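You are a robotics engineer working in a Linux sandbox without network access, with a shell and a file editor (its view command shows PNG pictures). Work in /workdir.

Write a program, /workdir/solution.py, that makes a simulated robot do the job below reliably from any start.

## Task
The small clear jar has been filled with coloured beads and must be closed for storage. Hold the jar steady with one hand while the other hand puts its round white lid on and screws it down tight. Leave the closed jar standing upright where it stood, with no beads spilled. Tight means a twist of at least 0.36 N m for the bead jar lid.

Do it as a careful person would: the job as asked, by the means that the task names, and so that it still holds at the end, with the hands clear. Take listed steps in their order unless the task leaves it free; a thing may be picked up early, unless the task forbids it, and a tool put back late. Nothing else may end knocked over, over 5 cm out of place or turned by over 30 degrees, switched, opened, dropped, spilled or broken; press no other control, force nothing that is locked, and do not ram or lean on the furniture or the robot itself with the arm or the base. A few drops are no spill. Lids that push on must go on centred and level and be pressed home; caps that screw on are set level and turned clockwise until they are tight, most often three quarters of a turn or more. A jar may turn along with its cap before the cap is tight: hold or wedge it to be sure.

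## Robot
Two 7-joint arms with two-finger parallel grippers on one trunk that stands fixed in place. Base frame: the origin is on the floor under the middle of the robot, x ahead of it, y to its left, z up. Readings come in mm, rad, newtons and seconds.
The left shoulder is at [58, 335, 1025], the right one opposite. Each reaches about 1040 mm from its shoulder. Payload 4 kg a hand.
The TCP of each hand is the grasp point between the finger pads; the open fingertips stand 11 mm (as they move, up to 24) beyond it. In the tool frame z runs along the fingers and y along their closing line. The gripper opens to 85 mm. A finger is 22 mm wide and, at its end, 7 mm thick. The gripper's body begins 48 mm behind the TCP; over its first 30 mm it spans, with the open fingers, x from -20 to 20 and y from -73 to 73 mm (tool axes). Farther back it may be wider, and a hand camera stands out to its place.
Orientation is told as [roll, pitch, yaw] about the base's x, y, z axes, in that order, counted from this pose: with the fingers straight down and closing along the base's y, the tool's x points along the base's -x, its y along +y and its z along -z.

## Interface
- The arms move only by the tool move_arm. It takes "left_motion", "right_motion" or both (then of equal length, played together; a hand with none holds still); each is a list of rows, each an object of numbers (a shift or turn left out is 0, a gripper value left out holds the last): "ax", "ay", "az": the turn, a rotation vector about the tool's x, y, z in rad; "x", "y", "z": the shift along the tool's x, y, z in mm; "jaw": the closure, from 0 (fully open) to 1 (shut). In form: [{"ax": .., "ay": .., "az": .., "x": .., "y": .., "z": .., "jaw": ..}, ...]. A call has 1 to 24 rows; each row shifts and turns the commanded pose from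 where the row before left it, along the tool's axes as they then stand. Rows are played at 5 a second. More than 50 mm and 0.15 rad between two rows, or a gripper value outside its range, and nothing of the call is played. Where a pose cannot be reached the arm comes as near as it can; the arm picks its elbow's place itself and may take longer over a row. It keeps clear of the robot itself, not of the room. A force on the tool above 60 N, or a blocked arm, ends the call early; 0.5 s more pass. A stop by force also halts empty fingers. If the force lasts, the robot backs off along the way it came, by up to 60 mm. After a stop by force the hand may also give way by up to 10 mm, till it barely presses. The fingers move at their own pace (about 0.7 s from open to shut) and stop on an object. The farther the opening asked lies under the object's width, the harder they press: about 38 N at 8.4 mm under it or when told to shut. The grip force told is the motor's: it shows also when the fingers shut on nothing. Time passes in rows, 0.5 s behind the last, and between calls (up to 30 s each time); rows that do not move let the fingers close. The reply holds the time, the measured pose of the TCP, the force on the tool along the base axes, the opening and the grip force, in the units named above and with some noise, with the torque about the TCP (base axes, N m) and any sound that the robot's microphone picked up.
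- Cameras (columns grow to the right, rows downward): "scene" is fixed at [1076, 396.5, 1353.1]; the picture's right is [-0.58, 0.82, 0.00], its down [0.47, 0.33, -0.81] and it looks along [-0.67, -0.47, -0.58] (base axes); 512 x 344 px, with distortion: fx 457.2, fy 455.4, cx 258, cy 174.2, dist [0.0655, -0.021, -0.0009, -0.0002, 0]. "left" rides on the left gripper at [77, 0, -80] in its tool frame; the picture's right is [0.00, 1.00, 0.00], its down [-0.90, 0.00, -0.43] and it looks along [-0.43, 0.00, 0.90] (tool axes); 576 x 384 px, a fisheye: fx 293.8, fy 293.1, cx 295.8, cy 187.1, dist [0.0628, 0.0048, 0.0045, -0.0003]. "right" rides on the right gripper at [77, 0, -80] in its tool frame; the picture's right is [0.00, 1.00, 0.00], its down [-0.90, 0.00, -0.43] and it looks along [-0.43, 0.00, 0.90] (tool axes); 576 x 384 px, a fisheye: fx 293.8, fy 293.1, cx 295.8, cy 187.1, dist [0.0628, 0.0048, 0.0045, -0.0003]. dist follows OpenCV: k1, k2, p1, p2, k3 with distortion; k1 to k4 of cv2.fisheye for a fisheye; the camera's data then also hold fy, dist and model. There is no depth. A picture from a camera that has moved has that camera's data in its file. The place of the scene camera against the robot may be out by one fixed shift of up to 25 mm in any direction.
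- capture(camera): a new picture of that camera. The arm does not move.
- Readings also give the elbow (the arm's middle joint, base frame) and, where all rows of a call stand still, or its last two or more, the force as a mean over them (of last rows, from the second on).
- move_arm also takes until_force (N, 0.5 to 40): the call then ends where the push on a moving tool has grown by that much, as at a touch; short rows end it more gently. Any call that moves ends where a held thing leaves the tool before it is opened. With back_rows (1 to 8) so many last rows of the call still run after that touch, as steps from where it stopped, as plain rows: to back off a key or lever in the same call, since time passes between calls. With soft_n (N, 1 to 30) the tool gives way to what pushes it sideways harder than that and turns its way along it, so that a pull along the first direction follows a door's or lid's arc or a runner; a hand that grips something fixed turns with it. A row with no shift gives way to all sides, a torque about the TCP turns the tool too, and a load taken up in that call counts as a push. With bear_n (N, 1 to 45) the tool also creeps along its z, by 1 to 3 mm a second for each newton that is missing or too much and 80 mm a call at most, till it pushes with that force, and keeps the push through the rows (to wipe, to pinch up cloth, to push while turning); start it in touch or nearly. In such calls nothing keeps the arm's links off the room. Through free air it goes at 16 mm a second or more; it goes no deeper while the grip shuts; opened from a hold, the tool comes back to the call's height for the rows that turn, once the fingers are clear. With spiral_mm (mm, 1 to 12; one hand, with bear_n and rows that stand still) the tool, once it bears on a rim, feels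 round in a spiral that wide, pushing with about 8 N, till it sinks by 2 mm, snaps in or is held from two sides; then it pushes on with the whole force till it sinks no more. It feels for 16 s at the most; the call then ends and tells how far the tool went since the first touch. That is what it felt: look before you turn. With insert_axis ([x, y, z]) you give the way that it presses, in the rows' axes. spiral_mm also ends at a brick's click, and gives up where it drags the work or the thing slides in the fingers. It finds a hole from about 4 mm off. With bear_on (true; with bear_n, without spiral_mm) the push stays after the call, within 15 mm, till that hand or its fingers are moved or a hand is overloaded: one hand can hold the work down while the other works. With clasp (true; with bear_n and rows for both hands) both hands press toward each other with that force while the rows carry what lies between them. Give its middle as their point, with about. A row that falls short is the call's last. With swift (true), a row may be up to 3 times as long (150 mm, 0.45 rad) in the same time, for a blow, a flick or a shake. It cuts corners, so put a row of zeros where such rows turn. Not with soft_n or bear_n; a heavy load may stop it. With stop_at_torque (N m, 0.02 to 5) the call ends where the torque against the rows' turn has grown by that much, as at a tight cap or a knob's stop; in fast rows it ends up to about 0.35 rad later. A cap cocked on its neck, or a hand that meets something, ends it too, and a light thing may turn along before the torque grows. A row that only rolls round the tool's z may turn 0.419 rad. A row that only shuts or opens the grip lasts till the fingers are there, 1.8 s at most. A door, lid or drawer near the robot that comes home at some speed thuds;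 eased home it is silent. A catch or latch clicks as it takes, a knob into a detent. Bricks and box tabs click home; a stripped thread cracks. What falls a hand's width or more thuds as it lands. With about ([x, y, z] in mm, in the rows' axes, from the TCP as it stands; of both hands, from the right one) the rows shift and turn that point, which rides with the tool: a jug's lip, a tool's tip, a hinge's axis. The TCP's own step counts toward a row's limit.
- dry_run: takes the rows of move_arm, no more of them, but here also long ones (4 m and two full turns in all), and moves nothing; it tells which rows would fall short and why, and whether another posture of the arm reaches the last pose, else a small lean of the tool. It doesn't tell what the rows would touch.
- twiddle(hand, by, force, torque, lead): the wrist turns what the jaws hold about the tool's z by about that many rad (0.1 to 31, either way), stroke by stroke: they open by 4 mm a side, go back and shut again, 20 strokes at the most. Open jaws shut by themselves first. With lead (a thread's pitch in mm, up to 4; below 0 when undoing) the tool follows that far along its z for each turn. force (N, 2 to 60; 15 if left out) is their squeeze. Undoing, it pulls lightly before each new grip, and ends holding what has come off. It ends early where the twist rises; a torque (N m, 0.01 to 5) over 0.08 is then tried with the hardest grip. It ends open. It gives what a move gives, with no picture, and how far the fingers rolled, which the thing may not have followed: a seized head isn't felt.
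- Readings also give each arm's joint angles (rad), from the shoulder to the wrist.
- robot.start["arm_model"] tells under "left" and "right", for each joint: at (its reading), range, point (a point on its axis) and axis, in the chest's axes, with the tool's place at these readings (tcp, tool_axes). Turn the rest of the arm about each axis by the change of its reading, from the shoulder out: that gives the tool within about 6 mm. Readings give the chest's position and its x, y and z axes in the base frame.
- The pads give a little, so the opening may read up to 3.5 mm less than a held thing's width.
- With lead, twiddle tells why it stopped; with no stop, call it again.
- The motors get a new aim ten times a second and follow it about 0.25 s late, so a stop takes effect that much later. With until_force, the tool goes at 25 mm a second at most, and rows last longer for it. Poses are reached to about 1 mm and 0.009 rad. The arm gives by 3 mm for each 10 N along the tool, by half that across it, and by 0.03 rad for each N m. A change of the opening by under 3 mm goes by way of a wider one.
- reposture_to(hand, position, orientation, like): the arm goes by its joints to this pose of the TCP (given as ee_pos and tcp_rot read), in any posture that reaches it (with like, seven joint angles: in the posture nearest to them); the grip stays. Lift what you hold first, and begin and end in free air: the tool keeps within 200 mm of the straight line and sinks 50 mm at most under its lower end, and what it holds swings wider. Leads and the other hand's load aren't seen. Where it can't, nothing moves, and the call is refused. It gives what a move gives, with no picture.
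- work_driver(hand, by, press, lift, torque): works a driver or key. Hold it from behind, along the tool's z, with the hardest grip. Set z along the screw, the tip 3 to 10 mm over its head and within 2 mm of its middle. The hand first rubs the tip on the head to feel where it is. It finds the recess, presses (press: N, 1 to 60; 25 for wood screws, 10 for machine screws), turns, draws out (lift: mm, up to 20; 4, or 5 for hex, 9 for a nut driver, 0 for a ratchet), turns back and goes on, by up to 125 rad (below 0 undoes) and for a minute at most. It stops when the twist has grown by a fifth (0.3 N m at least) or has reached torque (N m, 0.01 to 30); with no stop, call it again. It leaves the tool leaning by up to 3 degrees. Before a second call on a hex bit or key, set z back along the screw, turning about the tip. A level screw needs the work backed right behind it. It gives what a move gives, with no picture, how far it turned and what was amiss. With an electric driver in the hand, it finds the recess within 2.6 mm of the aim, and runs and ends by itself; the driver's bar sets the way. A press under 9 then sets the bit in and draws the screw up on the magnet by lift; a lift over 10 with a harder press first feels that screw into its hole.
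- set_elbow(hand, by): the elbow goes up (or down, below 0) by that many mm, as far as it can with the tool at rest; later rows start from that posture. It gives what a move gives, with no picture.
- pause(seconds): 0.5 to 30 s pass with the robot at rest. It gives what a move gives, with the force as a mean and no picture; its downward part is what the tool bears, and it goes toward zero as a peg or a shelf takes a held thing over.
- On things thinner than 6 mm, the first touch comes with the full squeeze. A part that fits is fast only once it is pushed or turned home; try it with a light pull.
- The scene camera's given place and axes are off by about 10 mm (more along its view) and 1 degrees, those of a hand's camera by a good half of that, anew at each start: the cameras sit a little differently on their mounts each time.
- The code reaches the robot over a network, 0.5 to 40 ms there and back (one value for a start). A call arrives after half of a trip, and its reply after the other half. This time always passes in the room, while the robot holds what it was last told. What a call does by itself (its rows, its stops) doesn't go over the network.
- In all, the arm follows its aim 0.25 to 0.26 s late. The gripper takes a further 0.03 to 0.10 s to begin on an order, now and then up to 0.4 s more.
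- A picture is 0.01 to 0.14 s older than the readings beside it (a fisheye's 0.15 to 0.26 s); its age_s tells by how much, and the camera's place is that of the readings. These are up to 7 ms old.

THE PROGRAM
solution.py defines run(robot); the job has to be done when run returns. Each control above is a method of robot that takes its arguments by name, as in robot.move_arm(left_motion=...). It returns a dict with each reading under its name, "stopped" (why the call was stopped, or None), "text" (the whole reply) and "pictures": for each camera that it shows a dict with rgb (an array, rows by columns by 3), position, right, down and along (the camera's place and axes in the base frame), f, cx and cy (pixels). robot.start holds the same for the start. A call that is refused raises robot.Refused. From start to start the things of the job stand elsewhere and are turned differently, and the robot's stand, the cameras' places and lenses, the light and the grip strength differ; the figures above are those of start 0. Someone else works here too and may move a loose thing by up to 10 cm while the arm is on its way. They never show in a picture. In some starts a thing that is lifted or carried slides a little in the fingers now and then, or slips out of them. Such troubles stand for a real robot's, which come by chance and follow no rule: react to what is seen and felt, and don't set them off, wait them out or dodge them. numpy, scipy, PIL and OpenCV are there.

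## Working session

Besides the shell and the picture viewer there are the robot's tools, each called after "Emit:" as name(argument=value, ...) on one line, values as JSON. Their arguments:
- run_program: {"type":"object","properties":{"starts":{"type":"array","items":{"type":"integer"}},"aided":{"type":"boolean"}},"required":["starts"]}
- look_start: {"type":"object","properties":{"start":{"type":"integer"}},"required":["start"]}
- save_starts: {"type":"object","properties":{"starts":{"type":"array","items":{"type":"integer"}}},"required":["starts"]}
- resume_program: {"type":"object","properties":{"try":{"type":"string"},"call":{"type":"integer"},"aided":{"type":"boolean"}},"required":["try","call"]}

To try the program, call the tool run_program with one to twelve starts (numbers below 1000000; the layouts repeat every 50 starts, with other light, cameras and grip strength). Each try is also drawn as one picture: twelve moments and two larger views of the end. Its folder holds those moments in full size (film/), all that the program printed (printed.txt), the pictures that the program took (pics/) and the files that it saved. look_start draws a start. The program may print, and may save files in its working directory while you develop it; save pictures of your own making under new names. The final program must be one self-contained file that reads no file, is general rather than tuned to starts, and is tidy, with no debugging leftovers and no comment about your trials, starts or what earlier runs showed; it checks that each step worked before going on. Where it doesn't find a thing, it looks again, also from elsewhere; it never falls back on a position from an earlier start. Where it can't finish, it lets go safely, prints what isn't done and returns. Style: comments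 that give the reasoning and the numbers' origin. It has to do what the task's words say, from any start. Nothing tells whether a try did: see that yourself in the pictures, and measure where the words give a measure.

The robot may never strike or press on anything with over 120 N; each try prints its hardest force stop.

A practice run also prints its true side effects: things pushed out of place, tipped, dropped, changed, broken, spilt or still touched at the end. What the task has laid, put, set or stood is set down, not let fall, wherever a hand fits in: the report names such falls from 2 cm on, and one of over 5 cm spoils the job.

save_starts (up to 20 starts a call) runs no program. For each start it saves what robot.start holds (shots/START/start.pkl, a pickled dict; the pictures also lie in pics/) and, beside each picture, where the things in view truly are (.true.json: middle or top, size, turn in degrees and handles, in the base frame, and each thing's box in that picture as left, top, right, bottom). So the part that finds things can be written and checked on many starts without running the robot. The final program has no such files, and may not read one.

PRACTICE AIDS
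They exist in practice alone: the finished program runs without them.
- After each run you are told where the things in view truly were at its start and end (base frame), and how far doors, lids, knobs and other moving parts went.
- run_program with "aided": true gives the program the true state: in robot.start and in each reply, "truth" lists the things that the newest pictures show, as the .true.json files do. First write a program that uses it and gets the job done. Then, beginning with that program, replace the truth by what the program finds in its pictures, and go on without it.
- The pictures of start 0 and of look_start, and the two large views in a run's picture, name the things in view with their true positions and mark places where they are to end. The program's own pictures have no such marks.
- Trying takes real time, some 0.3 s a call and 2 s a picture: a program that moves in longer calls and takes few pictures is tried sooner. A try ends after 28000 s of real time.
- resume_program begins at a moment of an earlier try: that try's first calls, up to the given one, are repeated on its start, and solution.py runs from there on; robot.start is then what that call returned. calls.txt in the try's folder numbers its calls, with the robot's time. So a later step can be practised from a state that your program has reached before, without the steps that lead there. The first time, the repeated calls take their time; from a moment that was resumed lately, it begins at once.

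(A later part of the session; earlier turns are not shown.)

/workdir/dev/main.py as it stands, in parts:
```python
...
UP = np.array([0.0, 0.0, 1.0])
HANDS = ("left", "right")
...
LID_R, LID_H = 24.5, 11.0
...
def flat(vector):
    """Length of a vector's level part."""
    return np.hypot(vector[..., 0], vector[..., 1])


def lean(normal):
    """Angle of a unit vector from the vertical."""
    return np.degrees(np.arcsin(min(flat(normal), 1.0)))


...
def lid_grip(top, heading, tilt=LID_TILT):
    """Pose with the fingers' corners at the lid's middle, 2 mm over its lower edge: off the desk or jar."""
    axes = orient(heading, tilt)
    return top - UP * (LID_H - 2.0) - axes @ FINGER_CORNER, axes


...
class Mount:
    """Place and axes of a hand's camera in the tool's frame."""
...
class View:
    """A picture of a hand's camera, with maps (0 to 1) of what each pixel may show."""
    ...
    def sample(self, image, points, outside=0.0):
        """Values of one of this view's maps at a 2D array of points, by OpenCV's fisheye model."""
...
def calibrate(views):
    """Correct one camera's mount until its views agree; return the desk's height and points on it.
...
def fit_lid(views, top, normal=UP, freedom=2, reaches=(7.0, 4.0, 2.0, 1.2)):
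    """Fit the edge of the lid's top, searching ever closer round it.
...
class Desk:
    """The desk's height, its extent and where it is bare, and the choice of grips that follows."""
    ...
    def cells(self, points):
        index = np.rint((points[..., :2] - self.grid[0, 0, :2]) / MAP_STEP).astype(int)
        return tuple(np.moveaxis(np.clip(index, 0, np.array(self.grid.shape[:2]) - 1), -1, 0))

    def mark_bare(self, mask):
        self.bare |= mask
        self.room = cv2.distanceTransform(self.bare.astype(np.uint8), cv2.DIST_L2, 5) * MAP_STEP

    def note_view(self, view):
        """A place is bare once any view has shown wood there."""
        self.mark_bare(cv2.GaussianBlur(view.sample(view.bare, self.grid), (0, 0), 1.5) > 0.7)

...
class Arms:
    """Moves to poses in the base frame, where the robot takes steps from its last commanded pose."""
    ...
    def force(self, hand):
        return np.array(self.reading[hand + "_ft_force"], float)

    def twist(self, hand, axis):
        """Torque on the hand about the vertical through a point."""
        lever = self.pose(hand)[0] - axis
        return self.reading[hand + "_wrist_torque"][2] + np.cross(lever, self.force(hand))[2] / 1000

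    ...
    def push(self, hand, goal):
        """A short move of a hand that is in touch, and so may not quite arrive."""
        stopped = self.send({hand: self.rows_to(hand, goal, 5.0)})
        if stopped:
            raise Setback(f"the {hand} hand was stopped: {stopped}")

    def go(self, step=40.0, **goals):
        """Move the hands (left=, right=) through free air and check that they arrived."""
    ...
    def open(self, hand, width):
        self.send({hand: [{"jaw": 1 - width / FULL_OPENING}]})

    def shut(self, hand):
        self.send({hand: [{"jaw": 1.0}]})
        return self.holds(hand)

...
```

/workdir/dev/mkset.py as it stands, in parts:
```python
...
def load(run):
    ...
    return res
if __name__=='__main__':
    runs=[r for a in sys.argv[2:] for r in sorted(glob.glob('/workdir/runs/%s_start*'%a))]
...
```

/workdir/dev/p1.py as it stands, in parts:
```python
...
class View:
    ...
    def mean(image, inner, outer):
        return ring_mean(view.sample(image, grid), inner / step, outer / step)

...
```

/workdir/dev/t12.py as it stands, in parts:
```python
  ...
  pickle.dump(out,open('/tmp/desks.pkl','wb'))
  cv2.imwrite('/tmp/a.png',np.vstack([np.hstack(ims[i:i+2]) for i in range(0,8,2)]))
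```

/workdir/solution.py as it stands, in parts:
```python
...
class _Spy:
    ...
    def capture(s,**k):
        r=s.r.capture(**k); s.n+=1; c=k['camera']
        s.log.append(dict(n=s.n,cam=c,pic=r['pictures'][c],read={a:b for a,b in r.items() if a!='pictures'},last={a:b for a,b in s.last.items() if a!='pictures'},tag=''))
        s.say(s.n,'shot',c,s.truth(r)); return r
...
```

```bash
cd /workdir/dev && cat > t21.py <<'E'
import pickle,sys,numpy as np,main
from main import *
np.set_printoptions(precision=1,suppress=True,linewidth=200)
S=pickle.load(open('/tmp/set1.pkl','rb'))
# keep only lid_cues to be light
out=[]
for s in S:
    for k in ('above','side'):
        if k in s:
            v=View(*s[k]); v.rgb=v.rgb.astype(np.uint8); 
            for a in ('bare','white','green','pink'): delattr(v,a)
            v.lid_cues=v.lid_cues.astype(np.float16); s[k]=v
pickle.dump(S,open('/tmp/set1v.pkl','wb'))
E
python3 t21.py; cat > t22.py <<'E'
import pickle,sys,numpy as np,main
from main import *
np.set_printoptions(precision=1,suppress=True,linewidth=200)
S=pickle.load(open('/tmp/set1v.pkl','rb'))
for s in S:
    for k in ('above','side'):
        if k in s: s[k].lid_cues=s[k].lid_cues.astype(np.float32)
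main.LID_R=float(sys.argv[1])
by={}
for s in S:
    t=np.array(s['truth']['centre'])+UP*5.5; tilt=s['truth'].get('tilt',0)
    if tilt>1: continue
    a=fit_lid([s['above']],t,UP,3,reaches=(3,2,1.2))
    r=dict(a=a[0]-t)
    if s['kind']=='air':
        b=fit_lid([s['side']],t,UP,5,reaches=(3,2,1.2)); r['s']=b[0]-t; r['n']=np.degrees(b[1][:2]); r['sh']=np.array([b[2]*10])
    by.setdefault((s['run'],s['kind']),[]).append(r)
for k,v in by.items():
    print(k,len(v),*[f"{q} {np.mean([r[q] for r in v],0)} ±{np.std([r[q] for r in v],0)}" for q in v[0]])
E
python3 t22.py 24.0
```

```text
('s/012_start1', 'air') 2 a [0.3 0.6 1.1] ±[0.5 0.3 0.4] s [ 0.3 -0.2 -2.3] ±[0.1 0.9 0.2] n [-0.1  0.9] ±[0.2 0.3] sh [9.5] ±[0.1]
('s/012_start2', 'air') 2 a [0.8 0.  1.7] ±[0.  0.2 0.6] s [ 1.  -0.5 -2.4] ±[0.  0.1 0.4] n [0.1 1. ] ±[0.1 0. ] sh [9.5] ±[0.1]
('s/012_start3', 'air') 2 a [0.3 0.  0.5] ±[0.4 0.2 0.2] s [ 0.7  2.8 -1.4] ±[0.1 0.5 0.6] n [0.7 1.2] ±[0.3 0.1] sh [9.1] ±[0.2]
('s/012_start4', 'air') 3 a [0.3 0.3 0.9] ±[0.3 0.2 0. ] s [ 0.1 -0.2 -0.5] ±[0.3 0.2 0.6] n [-0.7  0.5] ±[0.1 0.3] sh [9.1] ±[0.2]
('s/012_start5', 'air') 4 a [0.4 0.1 1.5] ±[0.3 0.3 0.2] s [-0.8  0.3 -0.5] ±[0.2 0.3 0.3] n [-0.5  0.9] ±[0.4 0.1] sh [9.7] ±[0.2]
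('s/012_start6', 'air') 2 a [-1.2 -0.8  1.5] ±[0.1 0.  0.3] s [ 0.5  0.8 -0.2] ±[0.2 0.2 0.2] n [0.2 0.9] ±[0.1 0.3] sh [9.2] ±[0.]
('s/012_start8', 'air') 2 a [-0.  -0.8 -0.3] ±[0.3 0.4 0.1] s [ 1.8 -2.2 -2.4] ±[0.3 0.  0. ] n [0.7 0.5] ±[0.  0.5] sh [9.6] ±[0.1]
('/014_start10', 'desk') 1 a [-0.  -0.9  1.7] ±[0. 0. 0.]
('/014_start10', 'air') 3 a [ 0.3 -0.7  0.8] ±[0.1 0.2 0.3] s [ 0.4 -0.4  0.7] ±[0.5 0.4 0.5] n [0.5 0.3] ±[0.1 0.1] sh [10.] ±[0.1]
('/014_start12', 'desk') 1 a [-1.1 -0.8  1.8] ±[0. 0. 0.]
('/014_start12', 'air') 2 a [ 0.3 -0.7  1.2] ±[0.2 0.1 0.1] s [ 0.2 -0.3 -1.7] ±[0.  0.1 0.1] n [-1.1  0.9] ±[0.  0.2] sh [10.] ±[0.]
('/014_start13', 'desk') 1 a [1.6 0.2 0.6] ±[0. 0. 0.]
('/014_start13', 'air') 3 a [ 1.2  1.4 -0.7] ±[0.3 0.3 0.4] s [-0.8 -0.5 -2.2] ±[0.2 0.1 0.5] n [-0.2  1. ] ±[0.3 0.1] sh [9.2] ±[0.5]
('/014_start14', 'desk') 1 a [-0.1  0.5  2.8] ±[0. 0. 0.]
('/014_start14', 'air') 3 a [0.4 0.1 1.3] ±[0.3 0.1 0.2] s [ 0.7 -1.2 -0.9] ±[0.4 0.2 0.2] n [0.1 0.8] ±[0.1 0.1] sh [8.9] ±[0.2]
('/014_start15', 'desk') 1 a [ 1.1 -0.4  1.6] ±[0. 0. 0.]
('/014_start15', 'air') 3 a [1.6 0.5 0.6] ±[0.2 0.2 0.3] s [ 1.2 -0.5  1. ] ±[0.2 0.3 0.2] n [0.5 0.1] ±[0.2 0.3] sh [9.4] ±[0.1]
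('/014_start16', 'desk') 3 a [ 1.1 -0.1  1.1] ±[0.2 0.2 0. ]
('/014_start16', 'air') 22 a [ 1.2  0.9 -0.2] ±[0.3 0.3 0.4] s [-0.3 -0.6 -0.5] ±[0.3 0.3 0.5] n [-0.   0.4] ±[0.3 0.6] sh [9.3] ±[0.2]
('/014_start17', 'desk') 1 a [-0.5 -0.5  2.6] ±[0. 0. 0.]
('/014_start17', 'air') 2 a [0.  0.1 0.8] ±[0.4 0.1 0. ] s [ 0.3  0.5 -0.4] ±[0.4 0.1 0.1] n [0.5 0.5] ±[0.1 0.5] sh [9.9] ±[0.1]
('/014_start18', 'desk') 1 a [ 0.3 -0.   3.2] ±[0. 0. 0.]
('/014_start18', 'air') 3 a [ 0.3 -0.   2.4] ±[0.2 0.1 0.4] s [0.2 0.9 0.4] ±[0.1 0.3 0.9] n [-0.1  0.5] ±[0.2 0.3] sh [9.1] ±[0.2]
('/014_start19', 'desk') 5 a [-1.4 -0.9  2.3] ±[0.3 0.2 0.1]
('/014_start19', 'air') 50 a [-1.1 -0.9  1.2] ±[0.4 0.4 0.7] s [ 0.9 -1.   0.3] ±[0.4 0.5 0.4] n [-0.   0.4] ±[0.5 0.5] sh [9.3] ±[0.3]
('s/014_start7', 'desk') 1 a [-0.  -0.2  1.2] ±[0. 0. 0.]
('s/014_start7', 'air') 2 a [ 0.7  0.6 -0.2] ±[0.  0.5 0.1] s [ 1.3 -0.  -1.7] ±[0.2 0.5 0.2] n [0.  0.7] ±[0.  0.2] sh [9.1] ±[0.2]
('s/014_start9', 'desk') 1 a [-0.1 -1.2  2.1] ±[0. 0. 0.]
('s/014_start9', 'air') 2 a [ 0.4 -0.7  1. ] ±[0.4 0.  0.2] s [ 0.5 -0.9  1. ] ±[0.2 0.1 0.1] n [-0.4  0.3] ±[0.1 0.1] sh [9.3] ±[0.3]
```

```bash
cd /workdir/dev && cat > t23.py <<'E'
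import pickle,sys,numpy as np,main
from main import *
np.set_printoptions(precision=1,suppress=True,linewidth=200)
S=pickle.load(open('/tmp/set1v.pkl','rb'))
for s in S:
    for k in ('above','side'):
        if k in s: s[k].lid_cues=s[k].lid_cues.astype(np.float32)
main.LID_R=24.0
rng=np.random.default_rng(0)
def tip(n,axis,deg): return Rotation.from_rotvec(axis*np.radians(deg)).apply(n)
def est(s,top,normal,var):
    side,above=s['side'],s['above']
    top,_,sh=fit_lid([above],top,normal,3)
    if var==0:
        t,n,sh2=fit_lid([side],top,normal,5,reaches=(4,2.5,1.5,1.2))
    elif var==1:
        c=[fit_lid([side],top,tip(normal,above.tool[:,1],d),5,reaches=(3,2,1.2)) for d in (-10,0,10)]
        t,n,sh2=max(c,key=lambda g:g[2]-0.05*max(np.linalg.norm(g[0]-top)-3,0))
    elif var==2:
        t,n,sh2=fit_lid([side,above],top,normal,5,reaches=(5,3,2))
        t,n,sh2=fit_lid([side],t,n,5,reaches=(2,1.2))
    top,_,sh=fit_lid([above],top,n,3,reaches=(2,1.2))
    return top,n,sh,sh2,np.linalg.norm(t-top)
for var in (0,1,2):
  for slide in (0,5,10,15):
    E=[]
    for s in S:
        if s['kind']!='air': continue
        t=np.array(s['truth']['centre'])+UP*5.5; tilt=s['truth'].get('tilt',0)
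        n=s['normal'] if s['normal'] is not None else UP
        if abs(lean(n)-tilt)>1.2: continue
        g=t+rng.normal(0,1,3)*(1+slide/7)
        top,m,sh,sh2,d=est(s,g,tip(n,s['above'].tool[:,1],slide*rng.choice([-1,1])),var)
        E.append((np.degrees(np.linalg.norm(m-n)),np.linalg.norm(top-t),sh,sh2,d))
    E=np.array(E); print(var,slide,len(E),'lean err pct',np.percentile(E[:,0],[50,90,97,100]),'pos',np.percentile(E[:,1],[50,97,100]),'share',np.percentile(E[:,2],[0,3]).round(2).tolist(),np.percentile(E[:,3],[0,3]).round(2).tolist(),'d',np.percentile(E[:,4],[50,97,100]))
E
python3 t23.py
```

```text
0 0 104 lean err pct [0.8 1.5 4.8 7.3] pos [1.7 2.7 3.4] share [0.89, 0.92] [0.86, 0.88] d [2.2 3.8 4.5]
0 5 104 lean err pct [ 0.9  4.3  7.5 16.9] pos [1.8 3.1 6.5] share [0.79, 0.92] [0.71, 0.79] d [ 2.2  6.1 11.2]
0 10 104 lean err pct [ 4.5 14.6 17.4 22.1] pos [ 2.   7.9 10.2] share [0.68, 0.81] [0.65, 0.7] d [ 3.  11.2 12.4]
0 15 104 lean err pct [12.5 21.3 24.4 28.9] pos [ 3.2 12.2 14.3] share [0.56, 0.62] [0.64, 0.69] d [ 5.2 11.9 15.4]
1 0 104 lean err pct [0.9 2.4 7.1 9.7] pos [1.7 3.  3.7] share [0.88, 0.93] [0.72, 0.86] d [2.2 3.6 4.3]
1 5 104 lean err pct [ 0.9  2.9  7.  11.9] pos [1.7 3.  4.8] share [0.9, 0.92] [0.76, 0.82] d [2.2 4.5 6.5]
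1 10 104 lean err pct [ 1.   6.9 11.8 16.6] pos [1.8 4.1 7.2] share [0.78, 0.89] [0.74, 0.77] d [2.2 4.  5.6]
1 15 104 lean err pct [ 4.7 24.8 29.3 33.4] pos [ 2.2 13.3 13.6] share [0.6, 0.62] [0.68, 0.71] d [ 2.3  7.7 11.6]
2 0 104 lean err pct [0.8 1.7 4.3 7.4] pos [1.7 2.8 3.2] share [0.89, 0.93] [0.83, 0.85] d [2.1 3.9 4.3]
2 5 104 lean err pct [0.8 3.2 7.5 8.8] pos [1.8 3.  3.5] share [0.89, 0.92] [0.67, 0.72] d [2.1 4.2 5.4]
2 10 104 lean err pct [ 0.9 10.4 12.9 14.5] pos [1.8 4.5 5.4] share [0.82, 0.88] [0.69, 0.71] d [2.1 4.7 8.8]
2 15 104 lean err pct [ 7.2 17.2 20.  26.7] pos [ 2.4 12.1 22.4] share [0.65, 0.7] [0.68, 0.71] d [2.7 8.8 9.4]
```

```bash
cd /workdir/dev && cat > t24.py <<'E'
exec(open('t23.py').read().split('for var in')[0])
def proj(v,P):
    ray=(P-v.eye)@v.axes; r=np.maximum(flat(ray),1e-9); a=np.arctan2(r,ray[...,2])
    return ray[...,:2]*(a*np.polyval(v.lens,a**2)/r)[...,None]*v.focal+v.middle
def circ(t,n,dz=0,R=24.0):
    a=np.linspace(0,2*np.pi,60); u=np.cross(n,[1,0,0]);u/=np.linalg.norm(u);w=np.cross(n,u)
    return t+n*dz+R*(np.cos(a)[:,None]*u+np.sin(a)[:,None]*w)
def draw(s,poses,k='side'):
    v=s[k]; c=proj(v,poses[0][0]).astype(int); x0,y0=np.clip(c-[110,80],0,[356,204]); im=cv2.resize(v.rgb[y0:y0+180,x0:x0+220],None,fx=2,fy=2,interpolation=cv2.INTER_CUBIC)[...,::-1].copy()
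    for (t,n),col in zip(poses,[(0,255,0),(0,0,255),(255,0,0)]):
        for p in proj(v,circ(t,n)): cv2.circle(im,tuple(((p-[x0,y0]+.25)*2).astype(int).tolist()),1,col,-1)
    cv2.putText(im,f"{s['run'][-7:]} {s['n']} t{s['truth'].get('tilt')}",(5,15),0,.5,(255,255,0)); return im
if __name__=='__main__':
  ims=[]
  for s in S:
    if s['kind']!='air': continue
    t=np.array(s['truth']['centre'])+UP*5.5; tilt=s['truth'].get('tilt',0)
    n=s['normal'] if s['normal'] is not None else UP
    if abs(lean(n)-tilt)>1.2: continue
    a,_,_=fit_lid([s['above']],t,n,3)
    tt,m,sh=fit_lid([s['side']],a,n,5,reaches=(4,2.5,1.5,1.2))
    if np.degrees(np.linalg.norm(m-n))>2.5: print(s['run'],s['n'],np.degrees(n[:2]),np.degrees(m[:2]),tt-t,sh); ims.append(draw(s,[(t,n),(tt,m)]))
  ims=ims[:6]
  while len(ims)%3: ims.append(ims[0]*0)
  cv2.imwrite('/tmp/a.png',np.vstack([np.hstack(ims[i:i+3]) for i in range(0,len(ims),3)]))
E
python3 t24.py
```

```text
/014_start19 224 [5.7 1.2] [ 3.6 -2.8] [-1.   3.   3.9] 0.8611111111111112
/014_start19 314 [-6.2  1.5] [-4.5  5.6] [ 0.6  0.3 -0.5] 1.0
/014_start19 339 [-6.1 -0.6] [-3.4  6.1] [ 0.3 -0.5  0.4] 0.9305555555555556
/014_start19 344 [-6.2 -0.9] [-3.5  5.6] [ 0.4 -0.7  0.1] 1.0
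/014_start19 567 [-7.3 -0.6] [-3.9  5.7] [ 0.6 -0.8  0.3] 1.0
```

View /tmp/a.png

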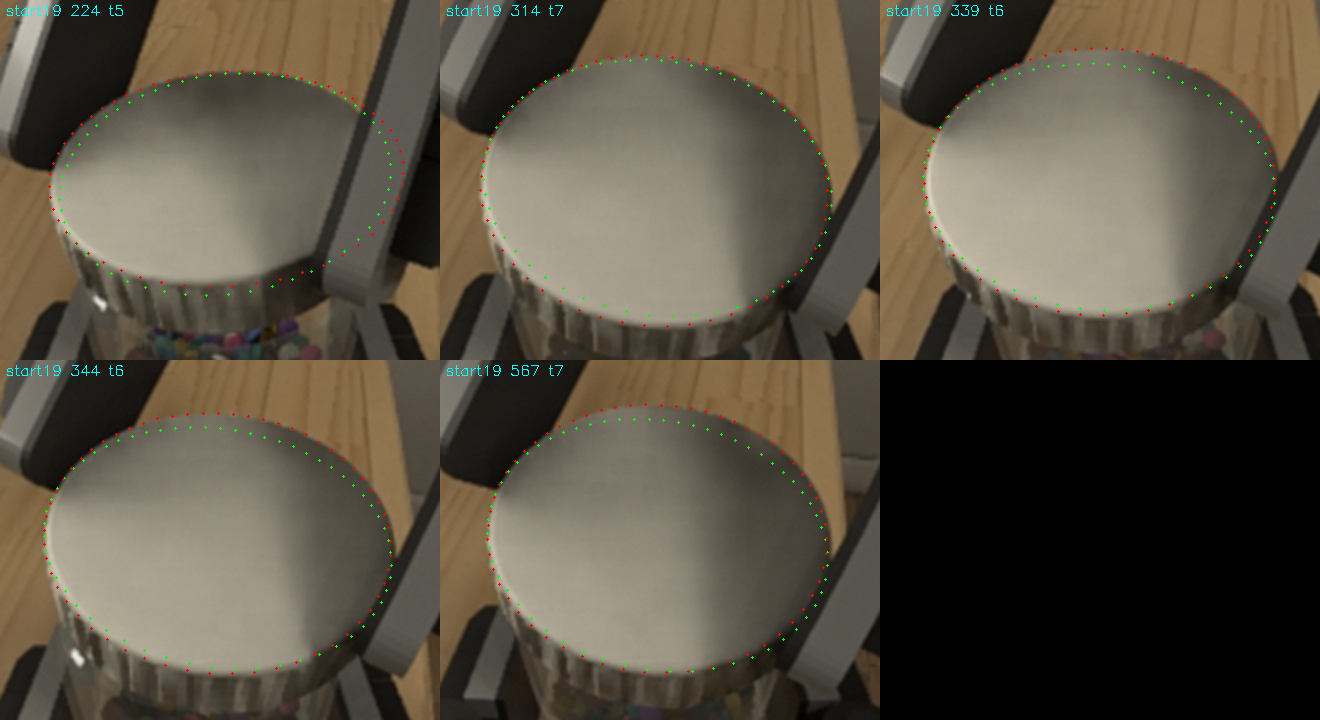

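```bash
cd /workdir/dev && cat > t25.py <<'E'
exec(open('t23.py').read().split('for var in')[0])
import time
lab=[]
for s in S:
    if s['kind']!='air': continue
    t=np.array(s['truth']['centre'])+UP*5.5; tilt=s['truth'].get('tilt',0)
    n=s['normal'] if s['normal'] is not None else UP
    if abs(lean(n)-tilt)>1.2 or (s['n']==224 and '19' in s['run']): continue
    a,_,_=fit_lid([s['above']],t,n,3)
    tt,m,sh=fit_lid([s['side']],a,n,5,reaches=(4,2.5,1.5,1.2))
    a,_,_=fit_lid([s['above']],a,m,3)
    lab.append((s,a,m))
def circle(normal,n=36):
    across=np.cross(normal,[1.,0,0]); across/=np.linalg.norm(across); a=np.linspace(0,2*np.pi,n,endpoint=False)
    return np.c_[np.cos(a),np.sin(a)]@np.array([np.cross(across,normal),across])
def contrast(view,tops,normal,w):
    sp=circle(normal)
    ins,out=(view.sample(view.lid_cues,tops[:,None]+sp*(main.LID_R+d),np.nan) for d in (-w,w))
    return np.tanh(np.nan_to_num(ins-out).max(2)/CL).mean(1)
def est(s,top,normal,w):
    side,above=s['side'],s['above']
    k=np.arange(-9,9.1,1.5)
    tops=top+np.array([(x,y,z) for x in k for y in (-1.5,0,1.5) for z in k])@above.tool.T
    best=(-9,)
    for d in np.arange(-21,22,3):
        n=tip(normal,above.tool[:,1],d)
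        sc=contrast(side,tops,n,w)+contrast(above,tops,n,w)
        if sc.max()>best[0]: best=(sc.max(),tops[sc.argmax()],n)
    _,top,n=best
    t,n,sh2=fit_lid([side],top,n,5,reaches=(3,2,1.2))
    top,_,sh=fit_lid([above],top,n,3,reaches=(3,2,1.2))
    return top,n,sh,sh2,np.linalg.norm(t-top)
for CL,w in ((0.15,1.5),(0.3,1.5),(0.08,1.5),(0.15,1.0),(0.15,2.0)):
    E=[];t0=time.time()
    for s,t,n in lab:
        g=t+s['above'].tool@(rng.uniform(-1,1,3)*[6,1,6])
        top,m,sh,sh2,d=est(s,g,tip(n,s['above'].tool[:,1],rng.uniform(-15,15)),w)
        E.append((np.degrees(np.linalg.norm(m-n)),np.linalg.norm(top-t),sh,sh2,d))
    E=np.array(E); print(CL,w,len(E),'lean err pct',np.percentile(E[:,0],[50,90,97,100]),'pos',np.percentile(E[:,1],[50,97,100]),'share',np.percentile(E[:,2],[0,3]).round(2).tolist(),np.percentile(E[:,3],[0,3]).round(2).tolist(),'d',np.percentile(E[:,4],[50,97,100]),(time.time()-t0)/len(E))
E
python3 t25.py
```

```text
0.15 1.5 103 lean err pct [0.1 0.3 0.8 3.1] pos [0.  0.1 0.7] share [0.9, 0.93] [0.86, 0.89] d [2.2 3.7 4.5] 0.11478600224244942
0.3 1.5 103 lean err pct [0.1 0.3 0.7 0.8] pos [0.  0.1 0.5] share [0.89, 0.93] [0.86, 0.88] d [2.2 3.7 4.7] 0.11406855907255006
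0.08 1.5 103 lean err pct [0.1 0.4 0.7 1.1] pos [0.  0.1 0.6] share [0.89, 0.93] [0.85, 0.89] d [2.2 3.7 4.4] 0.12480043207557456
0.15 1.0 103 lean err pct [0.1 0.4 0.7 1. ] pos [0.  0.2 0.3] share [0.89, 0.93] [0.86, 0.88] d [2.2 3.8 4.4] 0.12355388483954864
0.15 2.0 103 lean err pct [0.1 0.3 1.1 4.2] pos [0.  0.2 0.8] share [0.89, 0.93] [0.85, 0.86] d [2.2 4.2 4.9] 0.11932295965916902
```

```bash
cd /workdir
cat > /tmp/tail.py <<'E'

def run(robot):
    arms=Arms(robot)
    np.set_printoptions(precision=2,suppress=True,linewidth=200)
    def truth():
        r=robot.capture(camera='right'); return ' '.join('%s%s y%s t%s'%(t['name'][5:],t['centre'],t.get('yaw'),t.get('tilt')) for t in r.get('truth',[]) if 'bead jar' in t['name'])
    top=np.array([759.7,42.2,860.2]); start=74.
    for P in (4,12,12,20,20,28):
        angle=0; tw=[]; fz=[]
        for _ in range(3):
            top = top + np.clip(0.15 * (arms.force("right") - P * UP), -1.5, 1.5); arms.push("right", lid_grip(top, start))
        while angle<40:
            angle+=4
            top = top + np.clip(0.15 * (arms.force("right") - P * UP), -1, 1)
            arms.push("right", lid_grip(top, start - angle))
            tw.append((arms.twist("right", top) - arms.twist("left", top)) / 2); fz.append((arms.twist("right", top),arms.force('right')[2],arms.force('left')[2]))
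        print(P,'twist R',np.array(fz)[:,0],'mean',np.array(tw).round(2),'Fz',np.array(fz)[:,1].round(0),np.array(fz)[:,2].round(0),top,truth())
        arms.open('right',59); top[2]=860.2
        arms.go(step=5.0,right=lid_grip(top,start)); arms.shut('right')
E
cat dev/main.py /tmp/tail.py > solution.py
```

```text
(no output)
```

Emit:
resume_program(try="runs/014_start13", call=134, aided=true)

```text
start 13: the program crashed; ended at 267 s after 77 calls; force stops 0; side effects: bead jar was pushed out of place; bead jar is still touched; bead jar/cap is still touched; picture: runs/015_start13/film.png
truly, at the start (base frame, mm): bead jar middle [798.0, -119.0, 828.0], turned -86.0 degrees
truly, at the end (base frame, mm): bead jar middle [758.0, 63.0, 828.0], turned 173.0 degrees; bead jar lid middle [758.0, 63.0, 854.0], turned -113.0 degrees; grey ink pad lid middle [1029.0, -72.0, 820.0], turned 2.0 degrees; grey ink pad middle [1029.0, -72.0, 814.0], turned 2.0 degrees; masking tape strip middle [1142.0, 76.0, 813.0], turned -90.0 degrees; card panel middle [1167.0, 183.0, 810.0], its own corners [[1096.0, 236.0, 810.0], [1098.0, 127.0, 810.0], [1239.0, 131.0, 810.0], [1237.0, 240.0, 810.0]], 100% lying open; background stamp middle [1170.0, -64.0, 817.0], turned -89.0 degrees
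truly, parts that move: stamping press lid turns from 0 (shut) to 181 (open) degrees: 181 at the start, 181 to 181 on the way, 181 at the end
4 twist R [0.06 0.2  0.24 0.34 0.43 0.42 0.36 0.28 0.23 0.28] mean [0.07 0.19 0.25 0.35 0.44 0.43 0.36 0.29 0.23 0.31] Fz [4. 3. 4. 3. 2. 3. 3. 3. 4. 2.] [ 1. -1.  0. -1.  0.  1. -0. -1. -0.  2.] [757.72  43.22 857.71] jar[758.0, 43.0, 828.0] y-105.0 t0 jar lid[758.0, 43.0, 854.0] y-26.0 t0
12 twist R [0.43 0.47 0.43 0.38 0.32 0.2  0.28 0.42 0.53 0.5 ] mean [0.4  0.44 0.43 0.38 0.31 0.2  0.27 0.45 0.51 0.48] Fz [ 6.  6.  8.  7.  9.  9.  8.  9. 11. 11.] [ 1. -1.  0.  0.  0. -0.  0.  1.  1.  0.] [755.53  44.09 849.56] jar[757.0, 48.0, 828.0] y-139.0 t0 jar lid[757.0, 48.0, 854.0] y-64.0 t0
12 twist R [0.41 0.37 0.3  0.28 0.35 0.49 0.51 0.41 0.36 0.26] mean [0.38 0.37 0.31 0.25 0.36 0.5  0.5  0.42 0.35 0.25] Fz [ 6.  7.  9.  8.  9.  8.  8.  9. 10.  9.] [ 1.  0.  1.  1.  1.  1. -0.  2.  1.  1.] [750.78  45.28 849.87] jar[756.0, 53.0, 828.0] y-177.0 t0 jar lid[756.0, 53.0, 854.0] y-102.0 t0
20 twist R [0.18 0.34 0.45 0.34 0.37 0.4  0.32 0.46 0.31 0.4 ] mean [0.19 0.34 0.45 0.35 0.37 0.41 0.32 0.46 0.31 0.38] Fz [ 6.  7.  6. 10. 10. 12. 13. 14. 16. 18.] [ 0.  1.  0.  2. -0. -0.  0.  0. -1. -0.] [745.97  42.22 846.26] jar[759.0, 61.0, 828.0] y170.0 t0 jar lid[759.0, 61.0, 854.0] y-115.0 t0
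Traceback (most recent call last):
  File "solution.py", line 856, in run
    arms.push("right", lid_grip(top, start - angle))
    ~~~~~~~~~^^^^^^^^^^^^^^^^^^^^^^^^^^^^^^^^^^^^^^^
  File "solution.py", line 511, in push
    raise Setback(f"the {hand} hand was stopped: {stopped}")
<run_path>.Setback: the right hand was stopped: stopped in row 2 (right hand): the held thing left the tool; the commanded pose is now the measured one
```

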